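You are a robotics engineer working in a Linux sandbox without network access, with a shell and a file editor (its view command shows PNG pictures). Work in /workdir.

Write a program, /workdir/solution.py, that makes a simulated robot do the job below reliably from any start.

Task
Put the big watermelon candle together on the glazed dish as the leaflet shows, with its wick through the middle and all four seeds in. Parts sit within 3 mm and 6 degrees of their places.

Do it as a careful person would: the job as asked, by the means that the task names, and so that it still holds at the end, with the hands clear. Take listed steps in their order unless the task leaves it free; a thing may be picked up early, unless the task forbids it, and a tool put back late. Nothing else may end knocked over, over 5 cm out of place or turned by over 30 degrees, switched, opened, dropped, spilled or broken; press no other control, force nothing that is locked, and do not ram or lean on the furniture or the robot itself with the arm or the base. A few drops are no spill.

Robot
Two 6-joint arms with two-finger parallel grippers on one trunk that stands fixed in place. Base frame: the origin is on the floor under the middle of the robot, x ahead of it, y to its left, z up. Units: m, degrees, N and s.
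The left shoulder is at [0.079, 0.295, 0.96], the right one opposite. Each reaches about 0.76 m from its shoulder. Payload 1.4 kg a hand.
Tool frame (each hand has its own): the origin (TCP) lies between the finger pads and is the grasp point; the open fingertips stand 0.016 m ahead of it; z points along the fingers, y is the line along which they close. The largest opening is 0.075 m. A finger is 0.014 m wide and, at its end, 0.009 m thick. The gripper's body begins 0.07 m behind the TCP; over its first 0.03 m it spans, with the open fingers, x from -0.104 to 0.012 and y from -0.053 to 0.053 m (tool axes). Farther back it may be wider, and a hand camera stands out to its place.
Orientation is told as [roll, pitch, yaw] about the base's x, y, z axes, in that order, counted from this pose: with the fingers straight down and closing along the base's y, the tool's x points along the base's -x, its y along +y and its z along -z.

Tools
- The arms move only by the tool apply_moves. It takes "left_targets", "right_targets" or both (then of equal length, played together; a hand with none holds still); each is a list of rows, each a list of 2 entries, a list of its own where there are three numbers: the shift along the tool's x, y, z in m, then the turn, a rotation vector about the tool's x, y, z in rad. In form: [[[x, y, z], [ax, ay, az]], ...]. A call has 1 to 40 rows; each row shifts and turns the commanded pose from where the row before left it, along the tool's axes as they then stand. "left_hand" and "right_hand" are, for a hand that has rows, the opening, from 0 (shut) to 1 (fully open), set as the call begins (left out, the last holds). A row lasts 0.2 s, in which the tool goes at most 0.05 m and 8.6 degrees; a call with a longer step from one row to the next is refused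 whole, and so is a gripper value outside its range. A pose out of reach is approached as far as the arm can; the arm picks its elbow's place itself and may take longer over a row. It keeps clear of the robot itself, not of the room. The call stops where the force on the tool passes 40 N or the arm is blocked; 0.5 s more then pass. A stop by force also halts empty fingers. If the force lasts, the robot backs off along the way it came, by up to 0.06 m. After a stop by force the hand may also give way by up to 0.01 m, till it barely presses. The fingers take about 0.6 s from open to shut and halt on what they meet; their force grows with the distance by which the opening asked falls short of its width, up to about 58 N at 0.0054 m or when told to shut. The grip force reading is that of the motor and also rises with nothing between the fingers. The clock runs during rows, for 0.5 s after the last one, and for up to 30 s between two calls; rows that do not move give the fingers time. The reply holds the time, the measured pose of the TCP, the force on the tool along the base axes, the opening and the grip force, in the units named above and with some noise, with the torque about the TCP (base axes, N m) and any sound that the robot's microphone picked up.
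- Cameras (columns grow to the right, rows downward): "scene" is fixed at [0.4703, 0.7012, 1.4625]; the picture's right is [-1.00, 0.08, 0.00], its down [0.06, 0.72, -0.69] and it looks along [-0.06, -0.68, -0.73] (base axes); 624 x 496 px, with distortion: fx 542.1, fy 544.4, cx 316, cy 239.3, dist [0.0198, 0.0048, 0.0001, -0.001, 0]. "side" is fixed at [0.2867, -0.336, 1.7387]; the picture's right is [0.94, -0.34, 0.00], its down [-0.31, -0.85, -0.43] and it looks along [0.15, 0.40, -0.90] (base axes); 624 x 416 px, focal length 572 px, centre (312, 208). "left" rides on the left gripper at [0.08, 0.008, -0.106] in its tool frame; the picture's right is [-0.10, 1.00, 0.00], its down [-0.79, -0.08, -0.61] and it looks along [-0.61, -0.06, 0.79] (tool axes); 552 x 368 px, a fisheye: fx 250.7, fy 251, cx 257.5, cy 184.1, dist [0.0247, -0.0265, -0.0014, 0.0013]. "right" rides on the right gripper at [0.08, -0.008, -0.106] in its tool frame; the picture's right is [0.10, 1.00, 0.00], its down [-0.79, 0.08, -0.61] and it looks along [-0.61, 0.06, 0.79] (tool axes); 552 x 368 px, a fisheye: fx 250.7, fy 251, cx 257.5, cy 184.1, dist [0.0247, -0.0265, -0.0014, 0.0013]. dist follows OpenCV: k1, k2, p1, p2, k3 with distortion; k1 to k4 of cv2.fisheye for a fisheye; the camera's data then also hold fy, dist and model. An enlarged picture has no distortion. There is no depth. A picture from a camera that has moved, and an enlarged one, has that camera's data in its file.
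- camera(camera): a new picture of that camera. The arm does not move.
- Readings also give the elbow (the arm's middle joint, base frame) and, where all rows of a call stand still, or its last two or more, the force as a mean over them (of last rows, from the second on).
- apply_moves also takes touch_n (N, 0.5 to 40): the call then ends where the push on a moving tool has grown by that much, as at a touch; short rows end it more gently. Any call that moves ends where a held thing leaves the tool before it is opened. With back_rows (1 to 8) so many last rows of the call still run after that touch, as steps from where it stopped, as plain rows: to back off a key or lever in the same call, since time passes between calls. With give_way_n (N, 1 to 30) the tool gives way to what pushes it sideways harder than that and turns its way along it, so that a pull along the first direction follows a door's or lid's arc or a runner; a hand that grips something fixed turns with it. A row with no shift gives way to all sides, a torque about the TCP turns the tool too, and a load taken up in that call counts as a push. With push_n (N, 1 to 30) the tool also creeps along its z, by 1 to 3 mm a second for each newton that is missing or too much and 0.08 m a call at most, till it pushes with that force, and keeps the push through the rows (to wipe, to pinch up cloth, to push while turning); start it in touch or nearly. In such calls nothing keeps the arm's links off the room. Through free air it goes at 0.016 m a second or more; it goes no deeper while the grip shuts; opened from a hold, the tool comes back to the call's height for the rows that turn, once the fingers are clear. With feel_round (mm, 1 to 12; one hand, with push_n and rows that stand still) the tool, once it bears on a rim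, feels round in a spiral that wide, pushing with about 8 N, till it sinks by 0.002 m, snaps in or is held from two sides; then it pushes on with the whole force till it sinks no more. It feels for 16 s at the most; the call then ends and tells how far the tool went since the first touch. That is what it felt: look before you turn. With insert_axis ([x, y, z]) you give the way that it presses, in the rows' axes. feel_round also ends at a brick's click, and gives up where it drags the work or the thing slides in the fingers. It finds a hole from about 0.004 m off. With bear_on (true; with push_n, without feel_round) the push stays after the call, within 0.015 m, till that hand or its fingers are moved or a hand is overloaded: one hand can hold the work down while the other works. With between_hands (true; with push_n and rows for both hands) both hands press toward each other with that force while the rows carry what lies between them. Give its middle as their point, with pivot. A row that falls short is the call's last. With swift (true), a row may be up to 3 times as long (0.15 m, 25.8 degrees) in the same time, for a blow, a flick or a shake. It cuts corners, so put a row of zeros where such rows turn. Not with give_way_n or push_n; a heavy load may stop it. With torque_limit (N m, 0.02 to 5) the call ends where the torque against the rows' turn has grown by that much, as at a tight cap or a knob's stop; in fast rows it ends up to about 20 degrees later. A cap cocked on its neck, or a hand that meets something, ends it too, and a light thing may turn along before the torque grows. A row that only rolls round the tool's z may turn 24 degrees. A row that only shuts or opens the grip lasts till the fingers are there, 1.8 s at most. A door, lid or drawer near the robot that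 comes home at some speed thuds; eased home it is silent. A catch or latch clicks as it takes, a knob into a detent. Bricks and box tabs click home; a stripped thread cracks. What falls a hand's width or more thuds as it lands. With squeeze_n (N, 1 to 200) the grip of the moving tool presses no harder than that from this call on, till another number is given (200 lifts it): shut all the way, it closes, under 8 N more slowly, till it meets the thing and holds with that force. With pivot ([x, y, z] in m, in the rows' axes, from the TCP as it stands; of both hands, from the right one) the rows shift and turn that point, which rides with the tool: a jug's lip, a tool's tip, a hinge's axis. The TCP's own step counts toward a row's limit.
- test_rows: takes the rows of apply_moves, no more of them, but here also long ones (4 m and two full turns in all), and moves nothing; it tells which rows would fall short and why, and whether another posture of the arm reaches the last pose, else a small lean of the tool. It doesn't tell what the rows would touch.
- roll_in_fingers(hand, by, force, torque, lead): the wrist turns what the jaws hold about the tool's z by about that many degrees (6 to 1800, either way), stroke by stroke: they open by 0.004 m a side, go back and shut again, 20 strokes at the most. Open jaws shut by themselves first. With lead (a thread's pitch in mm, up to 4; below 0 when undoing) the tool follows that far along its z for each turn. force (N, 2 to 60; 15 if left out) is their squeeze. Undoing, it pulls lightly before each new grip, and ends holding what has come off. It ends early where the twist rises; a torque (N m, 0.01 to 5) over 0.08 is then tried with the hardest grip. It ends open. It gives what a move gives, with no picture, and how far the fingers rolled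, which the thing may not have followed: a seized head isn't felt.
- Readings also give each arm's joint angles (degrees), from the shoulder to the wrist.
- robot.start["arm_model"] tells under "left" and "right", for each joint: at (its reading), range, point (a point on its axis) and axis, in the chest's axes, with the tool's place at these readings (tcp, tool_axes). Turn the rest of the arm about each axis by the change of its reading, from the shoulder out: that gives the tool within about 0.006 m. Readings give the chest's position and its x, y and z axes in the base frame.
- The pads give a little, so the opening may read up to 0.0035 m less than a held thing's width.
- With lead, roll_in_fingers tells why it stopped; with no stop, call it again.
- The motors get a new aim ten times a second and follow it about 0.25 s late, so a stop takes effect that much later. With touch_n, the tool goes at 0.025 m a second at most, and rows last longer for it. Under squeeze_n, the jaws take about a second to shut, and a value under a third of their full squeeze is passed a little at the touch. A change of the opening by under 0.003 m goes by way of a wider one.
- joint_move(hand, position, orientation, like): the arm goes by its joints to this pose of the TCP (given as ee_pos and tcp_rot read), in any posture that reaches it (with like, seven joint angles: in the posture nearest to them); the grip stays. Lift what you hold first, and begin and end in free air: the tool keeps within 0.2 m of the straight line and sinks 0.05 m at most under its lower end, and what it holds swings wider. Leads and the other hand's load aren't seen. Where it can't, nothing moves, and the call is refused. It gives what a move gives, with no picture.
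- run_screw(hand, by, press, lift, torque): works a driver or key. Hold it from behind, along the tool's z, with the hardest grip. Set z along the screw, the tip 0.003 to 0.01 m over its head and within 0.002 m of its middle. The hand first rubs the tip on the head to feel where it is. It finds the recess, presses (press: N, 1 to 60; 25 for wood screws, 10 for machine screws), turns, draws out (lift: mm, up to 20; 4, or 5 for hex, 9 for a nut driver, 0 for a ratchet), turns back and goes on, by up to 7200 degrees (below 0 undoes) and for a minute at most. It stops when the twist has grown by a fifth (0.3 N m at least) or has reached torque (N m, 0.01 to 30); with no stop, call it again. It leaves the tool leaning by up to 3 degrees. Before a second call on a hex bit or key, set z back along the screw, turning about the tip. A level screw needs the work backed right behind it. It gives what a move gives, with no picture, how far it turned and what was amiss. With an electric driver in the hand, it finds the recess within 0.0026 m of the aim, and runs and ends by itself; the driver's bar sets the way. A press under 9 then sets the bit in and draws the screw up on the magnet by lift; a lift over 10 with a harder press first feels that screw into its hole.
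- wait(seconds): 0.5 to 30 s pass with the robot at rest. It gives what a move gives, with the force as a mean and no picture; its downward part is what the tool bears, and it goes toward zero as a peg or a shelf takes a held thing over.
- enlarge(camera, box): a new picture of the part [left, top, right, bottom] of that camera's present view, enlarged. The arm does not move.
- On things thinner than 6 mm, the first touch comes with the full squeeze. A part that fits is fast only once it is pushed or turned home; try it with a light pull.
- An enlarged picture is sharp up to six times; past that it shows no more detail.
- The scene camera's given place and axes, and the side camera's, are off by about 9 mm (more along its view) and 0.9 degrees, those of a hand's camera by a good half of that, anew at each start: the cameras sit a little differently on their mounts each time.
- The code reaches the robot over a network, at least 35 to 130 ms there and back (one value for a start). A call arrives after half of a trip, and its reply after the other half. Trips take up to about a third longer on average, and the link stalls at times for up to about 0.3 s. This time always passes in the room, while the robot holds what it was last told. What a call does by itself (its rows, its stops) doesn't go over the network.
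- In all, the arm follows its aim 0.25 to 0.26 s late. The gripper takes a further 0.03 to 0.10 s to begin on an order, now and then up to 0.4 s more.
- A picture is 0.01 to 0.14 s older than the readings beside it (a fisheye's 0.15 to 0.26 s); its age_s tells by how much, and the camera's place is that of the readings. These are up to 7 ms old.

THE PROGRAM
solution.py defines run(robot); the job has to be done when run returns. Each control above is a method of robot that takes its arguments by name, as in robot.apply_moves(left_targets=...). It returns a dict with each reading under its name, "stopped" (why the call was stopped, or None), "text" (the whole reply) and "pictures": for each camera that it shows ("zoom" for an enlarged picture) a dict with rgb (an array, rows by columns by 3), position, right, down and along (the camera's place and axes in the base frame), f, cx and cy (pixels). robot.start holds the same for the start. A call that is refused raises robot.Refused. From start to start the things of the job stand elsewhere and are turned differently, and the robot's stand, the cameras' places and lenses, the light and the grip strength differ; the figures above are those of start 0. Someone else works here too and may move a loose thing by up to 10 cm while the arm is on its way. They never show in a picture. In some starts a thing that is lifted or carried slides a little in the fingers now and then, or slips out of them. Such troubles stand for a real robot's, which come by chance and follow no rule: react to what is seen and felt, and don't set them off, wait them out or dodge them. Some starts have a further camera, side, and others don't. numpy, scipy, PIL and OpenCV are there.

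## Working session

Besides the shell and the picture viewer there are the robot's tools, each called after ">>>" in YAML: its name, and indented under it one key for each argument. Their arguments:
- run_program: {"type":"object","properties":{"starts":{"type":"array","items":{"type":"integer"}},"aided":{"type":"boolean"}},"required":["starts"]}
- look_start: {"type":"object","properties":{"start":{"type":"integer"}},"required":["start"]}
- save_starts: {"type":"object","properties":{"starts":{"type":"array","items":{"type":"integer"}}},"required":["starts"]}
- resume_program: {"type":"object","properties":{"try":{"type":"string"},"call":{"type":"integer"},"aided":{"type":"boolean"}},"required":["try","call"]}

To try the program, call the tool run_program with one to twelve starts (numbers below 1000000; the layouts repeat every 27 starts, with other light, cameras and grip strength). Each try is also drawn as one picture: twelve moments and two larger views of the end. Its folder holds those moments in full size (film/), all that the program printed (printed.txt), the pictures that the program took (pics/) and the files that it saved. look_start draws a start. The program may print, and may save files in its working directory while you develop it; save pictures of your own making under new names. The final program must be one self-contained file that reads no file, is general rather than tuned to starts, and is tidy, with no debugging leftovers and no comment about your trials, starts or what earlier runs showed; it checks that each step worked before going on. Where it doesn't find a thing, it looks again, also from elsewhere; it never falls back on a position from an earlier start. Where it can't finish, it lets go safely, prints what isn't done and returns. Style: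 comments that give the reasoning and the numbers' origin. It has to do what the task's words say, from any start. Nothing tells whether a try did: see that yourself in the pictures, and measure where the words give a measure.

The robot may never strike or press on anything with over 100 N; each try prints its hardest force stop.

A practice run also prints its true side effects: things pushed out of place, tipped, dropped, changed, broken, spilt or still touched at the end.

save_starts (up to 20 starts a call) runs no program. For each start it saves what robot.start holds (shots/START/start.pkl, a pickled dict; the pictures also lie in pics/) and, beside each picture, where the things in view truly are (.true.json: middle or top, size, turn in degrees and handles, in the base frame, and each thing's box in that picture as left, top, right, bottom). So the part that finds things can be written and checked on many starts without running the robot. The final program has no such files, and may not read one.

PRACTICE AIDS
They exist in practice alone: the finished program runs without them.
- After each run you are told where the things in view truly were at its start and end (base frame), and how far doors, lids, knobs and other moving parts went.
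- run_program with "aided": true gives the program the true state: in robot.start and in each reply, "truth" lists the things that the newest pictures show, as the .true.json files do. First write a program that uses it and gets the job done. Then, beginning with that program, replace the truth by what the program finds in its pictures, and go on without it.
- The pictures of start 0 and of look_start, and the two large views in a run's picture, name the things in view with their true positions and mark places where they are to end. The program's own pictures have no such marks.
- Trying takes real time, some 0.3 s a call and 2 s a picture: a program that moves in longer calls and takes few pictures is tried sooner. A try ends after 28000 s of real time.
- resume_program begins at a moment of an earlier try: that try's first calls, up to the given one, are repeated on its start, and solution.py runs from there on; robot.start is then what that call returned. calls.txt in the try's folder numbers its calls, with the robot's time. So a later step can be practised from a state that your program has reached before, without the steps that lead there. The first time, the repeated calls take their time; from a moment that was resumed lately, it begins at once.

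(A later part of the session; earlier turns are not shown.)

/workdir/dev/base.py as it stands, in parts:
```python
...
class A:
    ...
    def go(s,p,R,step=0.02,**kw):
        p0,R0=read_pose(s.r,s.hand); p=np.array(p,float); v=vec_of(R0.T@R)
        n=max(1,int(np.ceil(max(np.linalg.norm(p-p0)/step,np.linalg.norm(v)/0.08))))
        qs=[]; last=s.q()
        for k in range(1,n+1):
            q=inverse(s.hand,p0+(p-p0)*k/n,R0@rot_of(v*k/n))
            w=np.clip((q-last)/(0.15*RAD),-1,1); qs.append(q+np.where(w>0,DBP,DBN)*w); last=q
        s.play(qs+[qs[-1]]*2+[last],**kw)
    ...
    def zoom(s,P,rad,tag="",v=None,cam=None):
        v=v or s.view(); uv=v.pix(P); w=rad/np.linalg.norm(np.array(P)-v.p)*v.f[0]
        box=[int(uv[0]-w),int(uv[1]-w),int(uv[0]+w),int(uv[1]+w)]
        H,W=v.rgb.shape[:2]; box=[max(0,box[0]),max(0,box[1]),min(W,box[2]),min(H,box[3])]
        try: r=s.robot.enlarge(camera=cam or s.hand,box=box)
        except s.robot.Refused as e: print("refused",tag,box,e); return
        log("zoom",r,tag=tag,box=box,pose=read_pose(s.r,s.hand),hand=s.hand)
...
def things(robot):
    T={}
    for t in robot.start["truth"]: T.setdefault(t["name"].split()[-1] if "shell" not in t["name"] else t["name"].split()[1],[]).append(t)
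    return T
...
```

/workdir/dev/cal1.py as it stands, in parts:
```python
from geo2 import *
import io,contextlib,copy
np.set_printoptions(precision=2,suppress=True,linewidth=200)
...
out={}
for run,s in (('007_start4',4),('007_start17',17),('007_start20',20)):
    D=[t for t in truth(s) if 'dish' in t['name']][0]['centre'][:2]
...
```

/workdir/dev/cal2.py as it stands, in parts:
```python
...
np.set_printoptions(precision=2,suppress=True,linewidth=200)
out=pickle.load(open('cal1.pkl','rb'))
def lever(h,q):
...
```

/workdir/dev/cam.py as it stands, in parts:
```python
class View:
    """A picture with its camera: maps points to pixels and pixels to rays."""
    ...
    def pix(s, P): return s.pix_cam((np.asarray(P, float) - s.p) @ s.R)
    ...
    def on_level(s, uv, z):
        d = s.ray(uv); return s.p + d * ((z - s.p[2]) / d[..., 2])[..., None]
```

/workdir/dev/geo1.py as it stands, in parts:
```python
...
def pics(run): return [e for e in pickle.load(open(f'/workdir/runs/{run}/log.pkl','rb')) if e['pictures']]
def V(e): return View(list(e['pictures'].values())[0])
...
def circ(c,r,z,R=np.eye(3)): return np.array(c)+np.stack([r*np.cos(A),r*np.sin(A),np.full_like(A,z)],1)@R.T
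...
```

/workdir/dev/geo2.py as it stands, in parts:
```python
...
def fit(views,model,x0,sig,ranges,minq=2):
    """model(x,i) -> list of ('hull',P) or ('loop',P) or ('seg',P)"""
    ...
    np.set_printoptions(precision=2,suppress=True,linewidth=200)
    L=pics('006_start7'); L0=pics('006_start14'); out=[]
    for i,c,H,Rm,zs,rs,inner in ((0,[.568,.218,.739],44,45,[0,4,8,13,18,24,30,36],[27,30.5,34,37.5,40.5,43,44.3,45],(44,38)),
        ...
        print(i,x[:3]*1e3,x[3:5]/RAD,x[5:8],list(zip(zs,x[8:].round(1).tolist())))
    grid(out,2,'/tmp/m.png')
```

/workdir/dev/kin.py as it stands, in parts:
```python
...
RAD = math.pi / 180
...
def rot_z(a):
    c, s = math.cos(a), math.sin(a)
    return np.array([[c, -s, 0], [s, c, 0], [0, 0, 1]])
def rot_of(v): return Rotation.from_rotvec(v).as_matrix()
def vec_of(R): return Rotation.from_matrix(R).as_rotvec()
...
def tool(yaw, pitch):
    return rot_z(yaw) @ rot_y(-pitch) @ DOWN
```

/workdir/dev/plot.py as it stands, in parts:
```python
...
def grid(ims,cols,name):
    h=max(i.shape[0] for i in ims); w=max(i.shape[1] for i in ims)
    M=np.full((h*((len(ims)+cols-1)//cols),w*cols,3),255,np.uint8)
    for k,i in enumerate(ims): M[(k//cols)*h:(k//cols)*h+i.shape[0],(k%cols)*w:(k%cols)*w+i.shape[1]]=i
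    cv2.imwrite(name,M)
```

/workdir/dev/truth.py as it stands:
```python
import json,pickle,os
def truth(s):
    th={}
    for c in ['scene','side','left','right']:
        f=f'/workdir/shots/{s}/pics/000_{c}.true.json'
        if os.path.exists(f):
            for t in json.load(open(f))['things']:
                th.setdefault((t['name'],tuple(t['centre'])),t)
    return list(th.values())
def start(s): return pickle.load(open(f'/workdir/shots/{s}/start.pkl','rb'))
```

```bash
cd /workdir/dev
cat > geo4.py <<'EOF'
from geo2 import *
np.set_printoptions(precision=2,suppress=True,linewidth=200)
from truth import truth
out=[]
# seeds
vs=[];x0=[]
for run,s in (('007_start4',4),('007_start17',17),('007_start20',20)):
    for e in pics(run):
        if e['tag']!='seed': continue
        v=V(e); g=v.rgb.mean(2); m=(g<0.62*np.median(g)).astype(np.uint8); m=cv2.morphologyEx(m,cv2.MORPH_OPEN,np.ones((9,9)))
        n,lab,st,ce=cv2.connectedComponentsWithStats(m); k=1+np.argmax([st[i,4]*(st[i,4]<30000)*(np.linalg.norm(ce[i]-276)<200) for i in range(1,n)])
        P=v.on_level(ce[k],.747); t=min([t for t in truth(s) if 'seed' in t['name']],key=lambda t:np.linalg.norm(P-t['centre']))
        cal=[r for r in pickle.load(open('cal1.pkl','rb'))[s] if r['hand']=='right' and float(r['q'])<.25]; w=np.median([r['x'][3:] for r in cal],0)
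        vs.append(v); x0.append(np.r_[P,vec_of(rot_of(-w)@rot_z(t['yaw']*RAD))])
def seedpts(g):
    x1,y1,x2,x3,x4,y4,w,h,c=g
    O=np.array([[x1,y1],[x2,w],[x3,w],[x4,y4],[x4,-y4],[x3,-w],[x2,-w],[x1,-y1]])
    e=np.roll(O,-1,0)-O; e/=np.linalg.norm(e,axis=1)[:,None]; n=np.stack([-e[:,1],e[:,0]],1); n*=np.sign(np.sum(n*(O-O.mean(0))))
    m=n+np.roll(n,1,0); m/=np.sum(m*n,1)[:,None]; I=O-c*m*0.999
    return np.concatenate([np.c_[Q,np.full(8,z)] for Q,z in ((I,-h/2),(O,-h/2+c),(O,h/2-c),(I,h/2))])/1e3
g0=np.array([7.5,.5,-1.5,-5,-7.5,1.7,4,16,.6])
X=[]
for v,x in zip(vs,x0):
    with __import__('contextlib').redirect_stdout(None):
        y,_=fit([v],lambda y,i:[('hull',y[:3]+seedpts(g0)@rot_of(y[3:]).T)],x,[.01]*3+[.01]*3,[20,12,8,5,3])
    X.append(y)
def model(x,i): return [('hull',x[9+6*i:12+6*i]+seedpts(x[:9])@rot_of(x[12+6*i:15+6*i]).T)]
x,ims=fit(vs,model,np.r_[g0,np.concatenate(X)],[.3,.3,.5,.5,1e-3,.5,.2,1e-3,.3]+([.01]*3+[.02]*3)*len(vs),[5,4,3,2])
print('seed',x[:9]); 
for i in range(0,len(vs),3):
    u=(vs[i].pix(x[9+6*i:12+6*i])*1.5).astype(int); out.append(ims[i][max(0,u[1]-170):u[1]+170,max(0,u[0]-150):u[0]+150])
# heart
L0=pics('006_start14'); v=V(L0[3])
obj=np.array([[0,0,0]]+[[.02*math.cos(a),.02*math.sin(a),0] for a in np.arange(4)*np.pi/2]); img=np.array([[240,206],[310,328],[370,146],[172,85],[108,272]],float)
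ok,rv,tv,_=cv2.solvePnPGeneric(obj,img,np.array([[v.f[0],0,v.c[0]],[0,v.f[0],v.c[1]],[0,0,1]]),None,flags=cv2.SOLVEPNP_IPPE)
R0=v.R@rot_of(rv[0].ravel()); c0=v.p+v.R@tv[0].ravel(); print(R0[:,2])
def pocket(g,k,z=0):
    x1,y1,x2,x3,x4,y4,w=g; O=np.array([[x1,y1],[x2,w],[x3,w],[x4,y4],[x4,-y4],[x3,-w],[x2,-w],[x1,-y1]])
    P=np.concatenate([np.linspace(a,b,5,endpoint=False) for a,b in zip(O,np.roll(O,-1,0))])
    return np.c_[P,np.full(len(P),z)]@rot_z(k*np.pi/2).T/1e3
def model(x,_,pk=True):
    R=rot_of(x[3:6])@R0; cc=x[:3]
    P=np.concatenate([circ(cc,.0192,-.0535,R),circ(cc,.0285,-.0195,R),circ(cc,.0285,-.0009,R),circ(cc,.0277,0,R)])
    return [('hull',P)]+([('loop',cc+pocket(x[6:13],k)@R.T) for k in range(4)]+[('loop',circ(cc,x[13]/1e3,0,R)[::6])] if pk else [('loop',circ(cc,.003,0,R)[::2])])
x,_=fit([v],lambda x,i:model(x,i,False),np.r_[c0,0,0,0],[.01]*3+[.2]*3,[30,20,10,10,6,4,3,3])
x,ims=fit([v],model,np.r_[x,9.9,1.6,19.7,23.8,27,2.3,5.5,3],[.01]*3+[.1]*3+[1]*8,[3,3,3,2,2],minq=.7); print('pocket',x[6:])
R=rot_of(x[3:6])@R0; cc=x[:3]; print('cam',R.T@(v.p-cc)*1e3)
o2=[]
for k in range(4):
    g=np.stack(np.meshgrid(np.arange(7,30,.05),np.arange(-8.5,8.5,.05)),-1)/1e3
    P=cc+np.concatenate([g,0*g[...,:1]],-1)@(R@rot_z(k*np.pi/2)).T
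    uv=(v.pix(P)-.5).astype(np.float32); im=cv2.remap(v.rgb[...,::-1],uv[...,0],uv[...,1],cv2.INTER_CUBIC)
    im=cv2.cvtColor(np.clip((im[...,2].astype(float)-50)*2,0,255).astype(np.uint8),cv2.COLOR_GRAY2BGR)
    for xx in range(8,30,2):
        for yy in range(-8,9,2): cv2.circle(im,(int((xx-7)*20),int((yy+8.5)*20)),1,(0,0,255),-1)
        cv2.putText(im,str(xx),(int((xx-7)*20),12),0,.4,(0,0,255))
    o2.append(im)
cv2.imwrite('/tmp/m.png',np.vstack([cv2.copyMakeBorder(i,0,0,0,1840-i.shape[1],0) for i in (np.hstack([cv2.resize(o,(300,340)) for o in out]),np.hstack(o2))]))
EOF
time python3 geo4.py
cat > exp5.py <<'EOF'
def main(robot):
    T=things(robot); a=A(robot,"left"); b=A(robot,"right")
    v=View(robot.start["pictures"]["scene"])
    b.go([0.25,-0.48,0.97],tool(0,0))
    p=np.array([0.40,0.33,0.88]); d=p-v.p; az=math.atan2(d[1],d[0])+math.pi/2
    a.go(p+[0,0,.05],tool(az,0)); a.go(p,tool(az,0),left_hand=0.0)
    a.zoom(p,.03,"side",v,"scene"); a.zoom(p+[0,0,.08],.15,"side",v,"scene")
    a.go(p,tool(az-math.pi/2,0),left_hand=0.2); a.zoom(p,.03,"back",v,"scene");a.zoom(p+[0,0,.08],.15,"back",v,"scene")
    # press the shut tips on the board
    p=np.array([0.40,0.33,0.765]); a.go(p,tool(az,0),left_hand=0.0)
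    a.go(p-[0,0,.025],tool(az,0),step=0.003); print(a.r["left_ee_pos"],a.r["left_force"]); a.zoom(p-[0,0,.015],.03,"touch",v,"scene")
    a.go(p+[0,0,.1],tool(az,0))
EOF
cat kin.py cam.py base.py exp5.py > ../solution.py; grep -A11 "START 19" /tmp/all.txt | cut -c1-60
```

```text
median res 0.29
seed [ 7.53  1.15  0.4  -3.51 -7.5   1.46  3.98 16.    0.47]
[-0.04 -0.98  0.21]
median res 0.13
median res 0.16
pocket [ 9.63  0.81 19.42 23.84 27.53  1.28  5.12  3.07]
cam [ 71.02 -27.42 147.34]
START 19 ['scene', 'right', 'left', 'side'] [0.3508, 0.1901,
    wax rind shell [0.53, 0.265, 0.761] [0.09, 0.09, 0.044] 
    wax pith shell [0.351, 0.223, 0.763] [0.073, 0.073, 0.04
    short wick [0.534, 0.131, 0.773] [0.018, 0.018, 0.068] -
    wax melon heart [0.571, -0.08, 0.766] [0.057, 0.057, 0.0
    wax seed [0.555, 0.096, 0.747] [0.015, 0.008, 0.016] -13
    wax seed [0.378, -0.023, 0.747] [0.015, 0.008, 0.016] -2
    wax seed [0.559, -0.172, 0.747] [0.015, 0.008, 0.016] -1
    wax seed [0.53, -0.202, 0.747] [0.015, 0.008, 0.016] 74.
    glazed candle dish [0.385, 0.08, 0.749] [0.156, 0.156, 0
    melon board [0.435, 0.08, 0.737] [0.7, 0.31, 0.014] -90.
    melon leaflet [0.72, 0.08, 0.863] [0.42, 0.193, 0.265] -
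real	0m55.705s
user	1m0.457s
sys	0m0.549s
```

View /tmp/m.png

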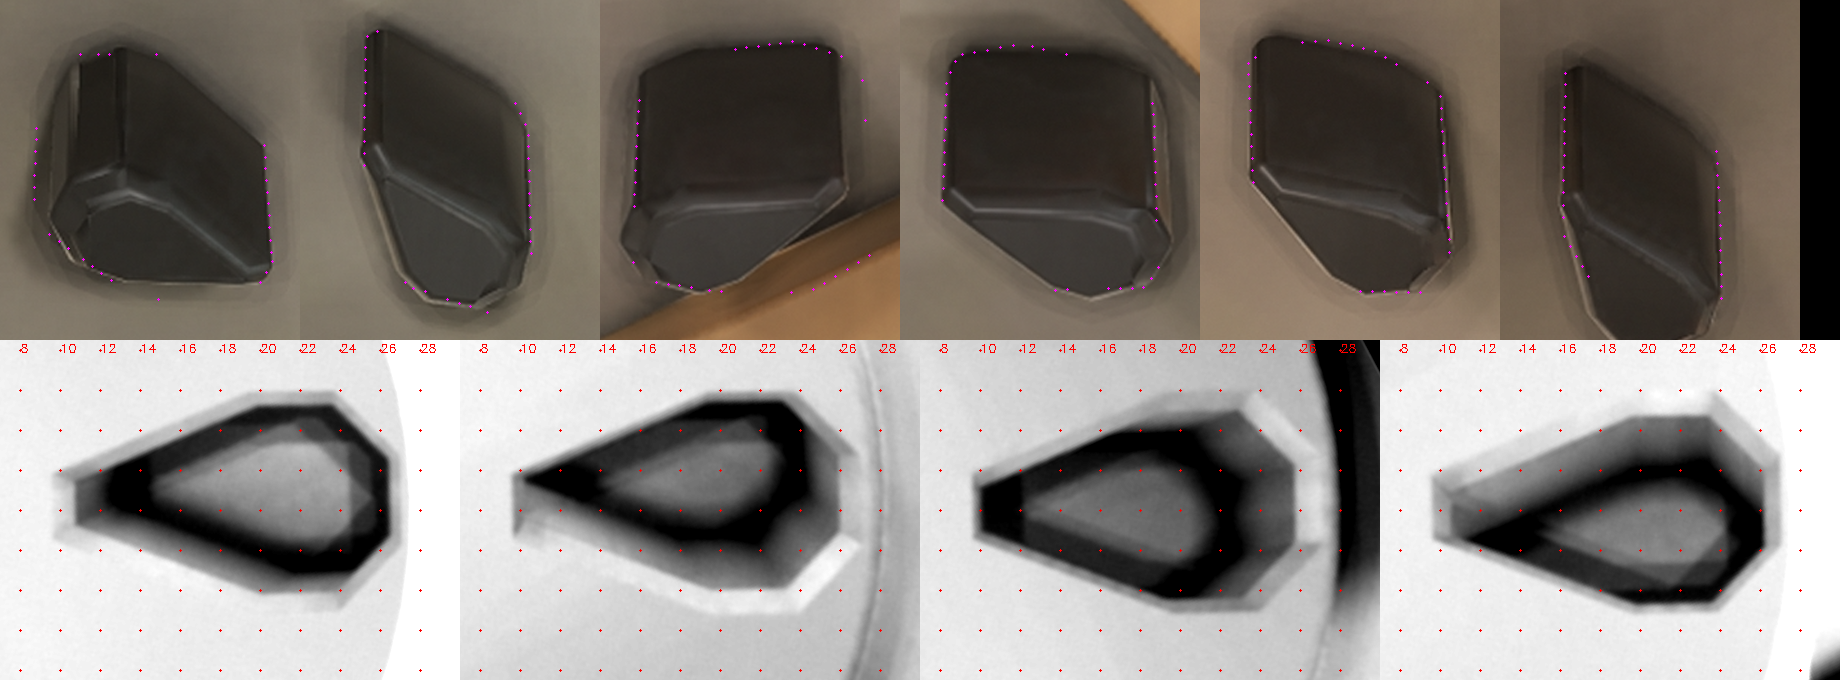

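```bash
cd /workdir/dev && sed -i 's/\[0.40,0.33,0.88\]/[0.42,0.36,0.88]/; s/\[0.40,0.33,0.765\]/[0.42,0.36,0.765]/' exp5.py && cat kin.py cam.py base.py exp5.py > ../solution.py
```

```text
(no output)
```

>>> run_program:
  starts: [19]
  aided: true

```text
start 19: the program ran to its end; ended at 24 s after 12 calls; force stops 0; side effects: none; picture: runs/008_start19/film.png
truly, at the start (base frame, m): wax rind shell middle [0.53, 0.265, 0.761], turned 145.0 degrees; wax pith shell middle [0.351, 0.223, 0.763], turned -58.0 degrees; short wick middle [0.534, 0.131, 0.773], turned -90.0 degrees; wax melon heart middle [0.571, -0.08, 0.766], turned 170.0 degrees; wax seed middle [0.555, 0.096, 0.747], turned -138.0 degrees; wax seed middle [0.378, -0.023, 0.747], turned -26.0 degrees; wax seed middle [0.559, -0.172, 0.747], turned -138.0 degrees; wax seed middle [0.53, -0.202, 0.747], turned 74.0 degrees; glazed candle dish middle [0.385, 0.08, 0.749], turned -90.0 degrees; melon board middle [0.435, 0.08, 0.737], turned -90.0 degrees; melon leaflet middle [0.72, 0.08, 0.863], turned -90.0 degrees
truly, at the end (base frame, m): wax rind shell middle [0.53, 0.265, 0.761], turned 145.0 degrees; wax pith shell middle [0.351, 0.223, 0.763], turned -58.0 degrees; short wick middle [0.534, 0.131, 0.773], turned -90.0 degrees; wax melon heart middle [0.571, -0.08, 0.766], turned 170.0 degrees; wax seed middle [0.555, 0.096, 0.747], turned -138.0 degrees; wax seed middle [0.378, -0.023, 0.747], turned -26.0 degrees; wax seed middle [0.559, -0.172, 0.747], turned -138.0 degrees; wax seed middle [0.53, -0.202, 0.747], turned 74.0 degrees; glazed candle dish middle [0.385, 0.08, 0.749], turned -90.0 degrees; melon board middle [0.435, 0.08, 0.737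], turned -90.0 degrees; melon leaflet middle [0.72, 0.08, 0.863], turned -90.0 degrees
[0.4184, 0.3604, 0.7524] [-1.6, -0.7, 6.8]
```

```bash
cd /workdir/dev && cat > geo5.py <<'EOF'
from geo1 import *
L=pics('008_start19'); ims=[]
for e in L:
    v=V(e); p,R=e['pose']; im=v.rgb[...,::-1].copy(); im=(255*(im/255.)**0.6).astype(np.uint8)
    big=v.f[0]<2000; st=0.02 if big else .005; ax=1 if e['tag']=='back' else 0
    for a in np.arange(-7 if big else -5,7)*st:
        for z in np.arange(-10 if big else -5,6)*st:
            X=np.zeros(3); X[ax]=a; X[2]=z; u=v.pix(p+R@X); cv2.circle(im,(int(u[0]),int(u[1])),3 if abs(a)+abs(z)<1e-9 else 1,(0,255,255),-1)
    ims.append(im)
grid(ims,3,'/tmp/m.png')
EOF
python3 geo5.py
```

```text
(no output)
```

View /tmp/m.png

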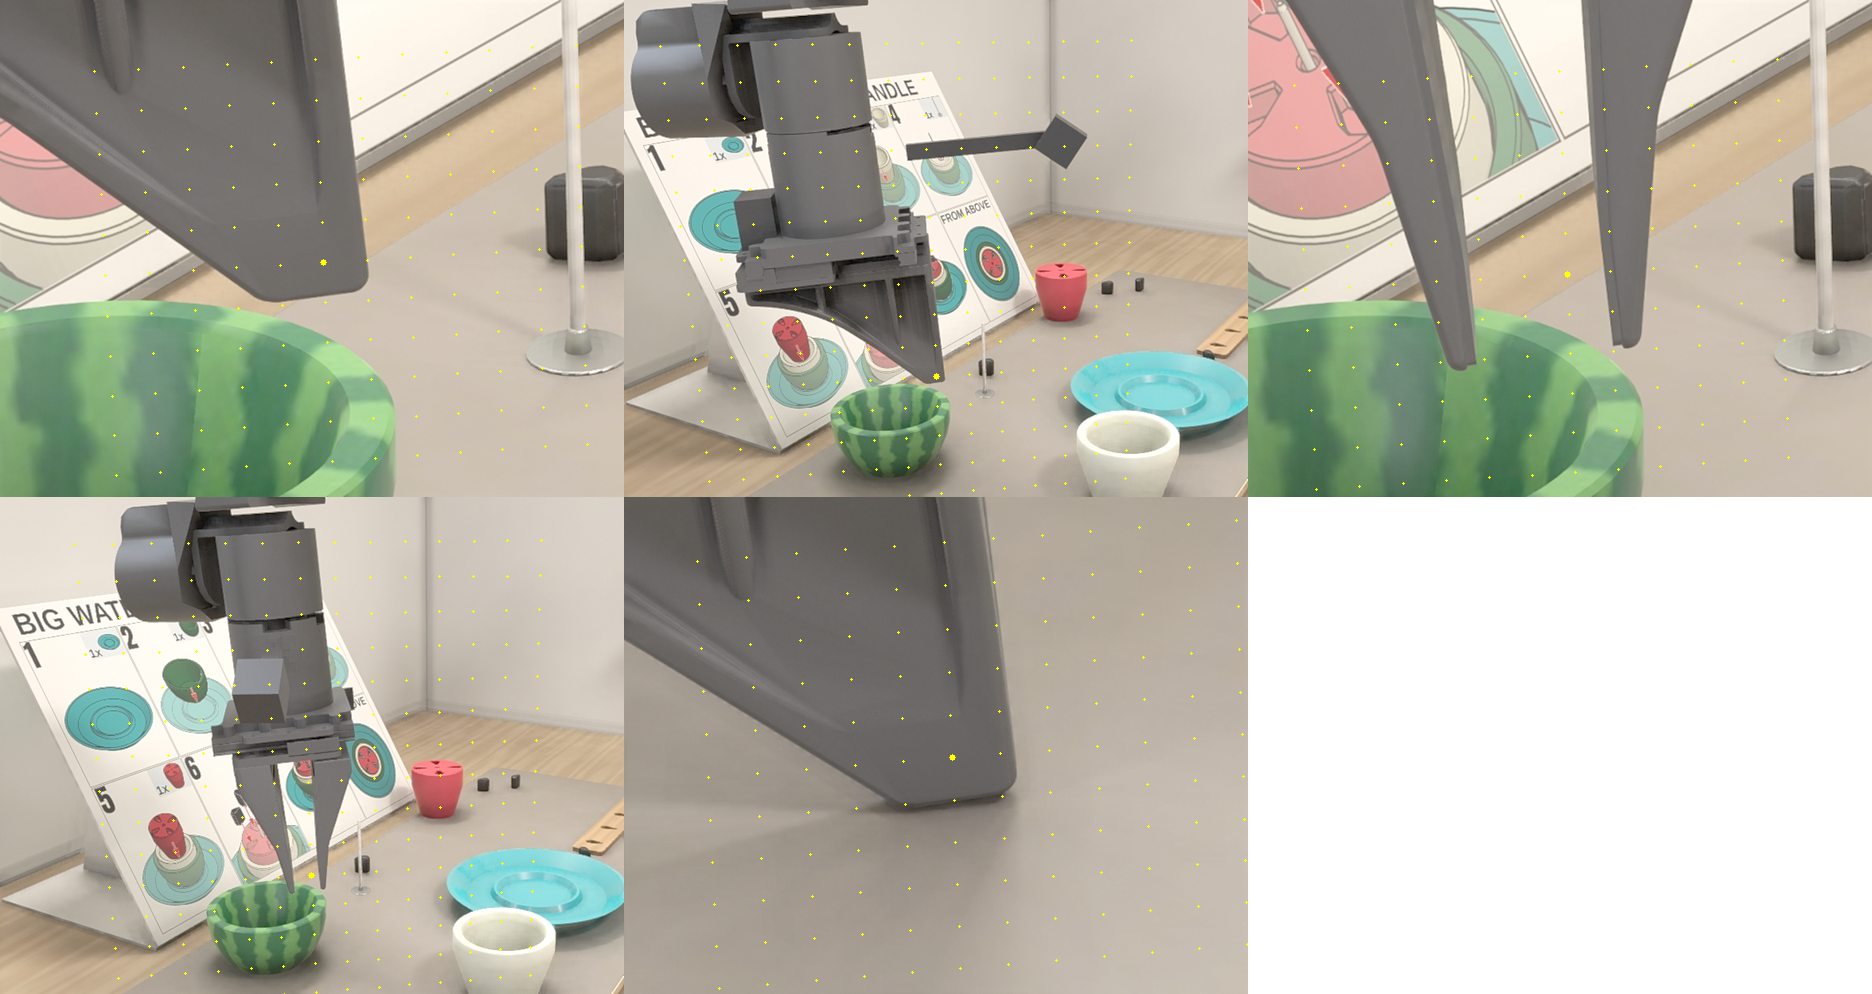

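```bash
cd /workdir; ls; ls dev; cat dev/kin.py dev/cam.py dev/base.py
```

```text
dev
pics
runs
shots
solution.py
start0
base.py
cal1.pkl
cal1.py
cal2.py
cam.py
exp1.py
exp2.py
exp3.py
exp4.py
exp5.py
geo1.py
geo2.py
geo3.py
geo4.py
geo5.py
kin.py
mont.py
plot.py
truth.py
import math
import numpy as np
from scipy.spatial.transform import Rotation

RAD = math.pi / 180
DOWN = np.diag([-1.0, 1.0, -1.0])
SIDE = {"left": 1.0, "right": -1.0}
UPPER, FORE, FORE_BEND, WRIST = 0.264, 0.25224, 13.76 * RAD, 0.074
TCP_OFF = np.array([0.044, 0.0, 0.1663])

def rot_x(a):
    c, s = math.cos(a), math.sin(a)
    return np.array([[1, 0, 0], [0, c, -s], [0, s, c]])
def rot_y(a):
    c, s = math.cos(a), math.sin(a)
    return np.array([[c, 0, s], [0, 1, 0], [-s, 0, c]])
def rot_z(a):
    c, s = math.cos(a), math.sin(a)
    return np.array([[c, -s, 0], [s, c, 0], [0, 0, 1]])
def rot_of(v): return Rotation.from_rotvec(v).as_matrix()
def vec_of(R): return Rotation.from_matrix(R).as_rotvec()
def wrap(a): return (a + math.pi) % (2 * math.pi) - math.pi
def base_of(hand): return np.array([0.06, 0.3 * SIDE[hand], 0.96])

def forward(hand, q):
    a3, a4 = q[1] + q[2] - FORE_BEND, q[1] + q[2] + q[3]
    out = 0.02 + UPPER * math.sin(q[1]) + FORE * math.sin(a3) + WRIST * math.sin(a4)
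    up = UPPER * math.cos(q[1]) + FORE * math.cos(a3) + WRIST * math.cos(a4)
    R = rot_z(q[0]) @ rot_y(a4 - math.pi) @ rot_x(q[4]) @ rot_z(q[5]) @ DOWN
    return base_of(hand) + [out * math.cos(q[0]), out * math.sin(q[0]), up] + R @ TCP_OFF, R

def inverse(hand, p, R):
    w = p - R @ TCP_OFF - base_of(hand)
    az = math.atan2(w[1], w[0])
    M = rot_z(-az) @ R @ DOWN
    pitch = math.atan2(M[0, 2], M[2, 2])
    roll = -math.asin(max(-1, min(1, M[1, 2])))
    spin = math.atan2(M[1, 0], M[1, 1])
    a4 = pitch + math.pi
    out = math.hypot(w[0], w[1]) - 0.02 - WRIST * math.sin(a4)
    up = w[2] - WRIST * math.cos(a4)
    c = (out * out + up * up - UPPER ** 2 - FORE ** 2) / (2 * UPPER * FORE)
    if abs(c) > 1: return None
    bend = math.acos(c)
    q2 = math.atan2(out, up) - math.atan2(FORE * math.sin(bend), UPPER + FORE * c)
    q3 = bend + FORE_BEND
    return np.array([az, q2, q3, a4 - q2 - q3, roll, spin])

def read_pose(r, hand):
    return np.array(r[hand + "_ee_pos"]), Rotation.from_euler("xyz", r[hand + "_tcp_rot"], degrees=True).as_matrix() @ DOWN
def read_q(r, hand):
    j = np.array(r[hand + "_joint angles"]) * RAD; s = SIDE[hand]
    return np.array([-s * j[0], j[1], j[3], j[4], s * (j[5] - math.pi / 2), s * j[6]])
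def tool(yaw, pitch):
    return rot_z(yaw) @ rot_y(-pitch) @ DOWN
class View:
    """A picture with its camera: maps points to pixels and pixels to rays."""
    def __init__(s, pic):
        s.rgb = pic.get("rgb")
        s.p = np.array(pic["position"], float)
        R = np.column_stack([pic["right"], pic["down"], pic["along"]])
        u, _, vt = np.linalg.svd(R); s.R = u @ vt
        s.f = np.array([pic["f"], pic.get("fy", pic["f"])]); s.c = np.array([pic["cx"], pic["cy"]])
        s.dist = np.array(pic["dist"], float) if "dist" in pic else None
        s.fish = pic.get("model") == "fisheye"
    def pix_cam(s, X):
        X = np.asarray(X, float)
        if s.fish:
            r = np.hypot(X[..., 0], X[..., 1]) + 1e-12
            t = np.arctan2(r, X[..., 2]); k = s.dist; t2 = t * t
            xy = X[..., :2] * (t * (1 + t2 * (k[0] + t2 * (k[1] + t2 * (k[2] + t2 * k[3])))) / r)[..., None]
        else:
            xy = X[..., :2] / np.maximum(X[..., 2:], 1e-6)
            if s.dist is not None:
                k1, k2, p1, p2, k3 = s.dist; x, y = xy[..., 0], xy[..., 1]; r2 = x * x + y * y
                g = 1 + r2 * (k1 + r2 * (k2 + r2 * k3))
                xy = np.stack([x * g + 2 * p1 * x * y + p2 * (r2 + 2 * x * x), y * g + p1 * (r2 + 2 * y * y) + 2 * p2 * x * y], -1)
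        return xy * s.f + s.c
    def pix(s, P): return s.pix_cam((np.asarray(P, float) - s.p) @ s.R)
    def ray(s, uv):
        uv = np.asarray(uv, float); xy = (uv - s.c) / s.f
        if s.fish:
            td = np.hypot(xy[..., 0], xy[..., 1]) + 1e-12; t = td.copy(); k = s.dist
            for _ in range(8):
                t2 = t * t; t = td / (1 + t2 * (k[0] + t2 * (k[1] + t2 * (k[2] + t2 * k[3]))))
            d = np.concatenate([xy * (np.sin(t) / td)[..., None], np.cos(t)[..., None]], -1)
        else:
            d = np.concatenate([xy, np.ones(xy.shape[:-1] + (1,))], -1)
            for _ in range(4): d[..., :2] -= (s.pix_cam(d) - uv) / s.f
            d /= np.linalg.norm(d, axis=-1, keepdims=True)
        return d @ s.R.T
    def on_level(s, uv, z):
        d = s.ray(uv); return s.p + d * ((z - s.p[2]) / d[..., 2])[..., None]
import pickle, time
LOG=[]
def log(kind, r, **kw):
    e={k:v for k,v in r.items() if k not in("pictures","text")}
    e["pictures"]={c:dict(p) for c,p in r.get("pictures",{}).items()}
    e.update(kw); e["kind"]=kind; LOG.append(e)
DBP=np.array([0.43,1.35,1.0,1.1,1.0,0.9])*RAD; DBN=np.array([0.43,1.8,1.25,1.1,1.0,0.9])*RAD
class A:
    def __init__(s, robot, hand):
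        s.robot, s.hand = robot, hand
        s.p, s.R = read_pose(robot.start, hand); s.r=robot.start; s.pic=robot.start["pictures"][hand]
        p,R=s.p,s.R; v=View(s.pic); s.cp=R.T@(v.p-p); s.cR=R.T@v.R
    def q(s): return inverse(s.hand,*read_pose(s.r,s.hand))
    def play(s, qs, **kw):
        rows=[]
        for q in qs:
            p,R=forward(s.hand,q)
            rows.append([list(map(float,s.R.T@(p-s.p))), list(map(float,vec_of(s.R.T@R)))]); s.p,s.R=p,R
        s.r=s.robot.apply_moves(**{s.hand+"_targets":rows}, **kw)
        log("play",s.r,hand=s.hand,qs=qs)
        if s.r["stopped"]: print("STOP",s.r["stopped"])
    def go(s,p,R,step=0.02,**kw):
        p0,R0=read_pose(s.r,s.hand); p=np.array(p,float); v=vec_of(R0.T@R)
        n=max(1,int(np.ceil(max(np.linalg.norm(p-p0)/step,np.linalg.norm(v)/0.08))))
        qs=[]; last=s.q()
        for k in range(1,n+1):
            q=inverse(s.hand,p0+(p-p0)*k/n,R0@rot_of(v*k/n))
            w=np.clip((q-last)/(0.15*RAD),-1,1); qs.append(q+np.where(w>0,DBP,DBN)*w); last=q
        s.play(qs+[qs[-1]]*2+[last],**kw)
    def view(s):
        p,R=read_pose(s.r,s.hand); v=View(s.pic); v.p=p+R@s.cp; v.R=R@s.cR; return v
    def zoom(s,P,rad,tag="",v=None,cam=None):
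        v=v or s.view(); uv=v.pix(P); w=rad/np.linalg.norm(np.array(P)-v.p)*v.f[0]
        box=[int(uv[0]-w),int(uv[1]-w),int(uv[0]+w),int(uv[1]+w)]
        H,W=v.rgb.shape[:2]; box=[max(0,box[0]),max(0,box[1]),min(W,box[2]),min(H,box[3])]
        try: r=s.robot.enlarge(camera=cam or s.hand,box=box)
        except s.robot.Refused as e: print("refused",tag,box,e); return
        log("zoom",r,tag=tag,box=box,pose=read_pose(s.r,s.hand),hand=s.hand)
    def shot(s,tag=""):
        r=s.robot.camera(camera=s.hand); log("cam",r,tag=tag,pose=read_pose(s.r,s.hand),hand=s.hand)
def things(robot):
    T={}
    for t in robot.start["truth"]: T.setdefault(t["name"].split()[-1] if "shell" not in t["name"] else t["name"].split()[1],[]).append(t)
    return T
def run(robot):
    try: main(robot)
    finally: pickle.dump(LOG,open("log.pkl","wb"))
```

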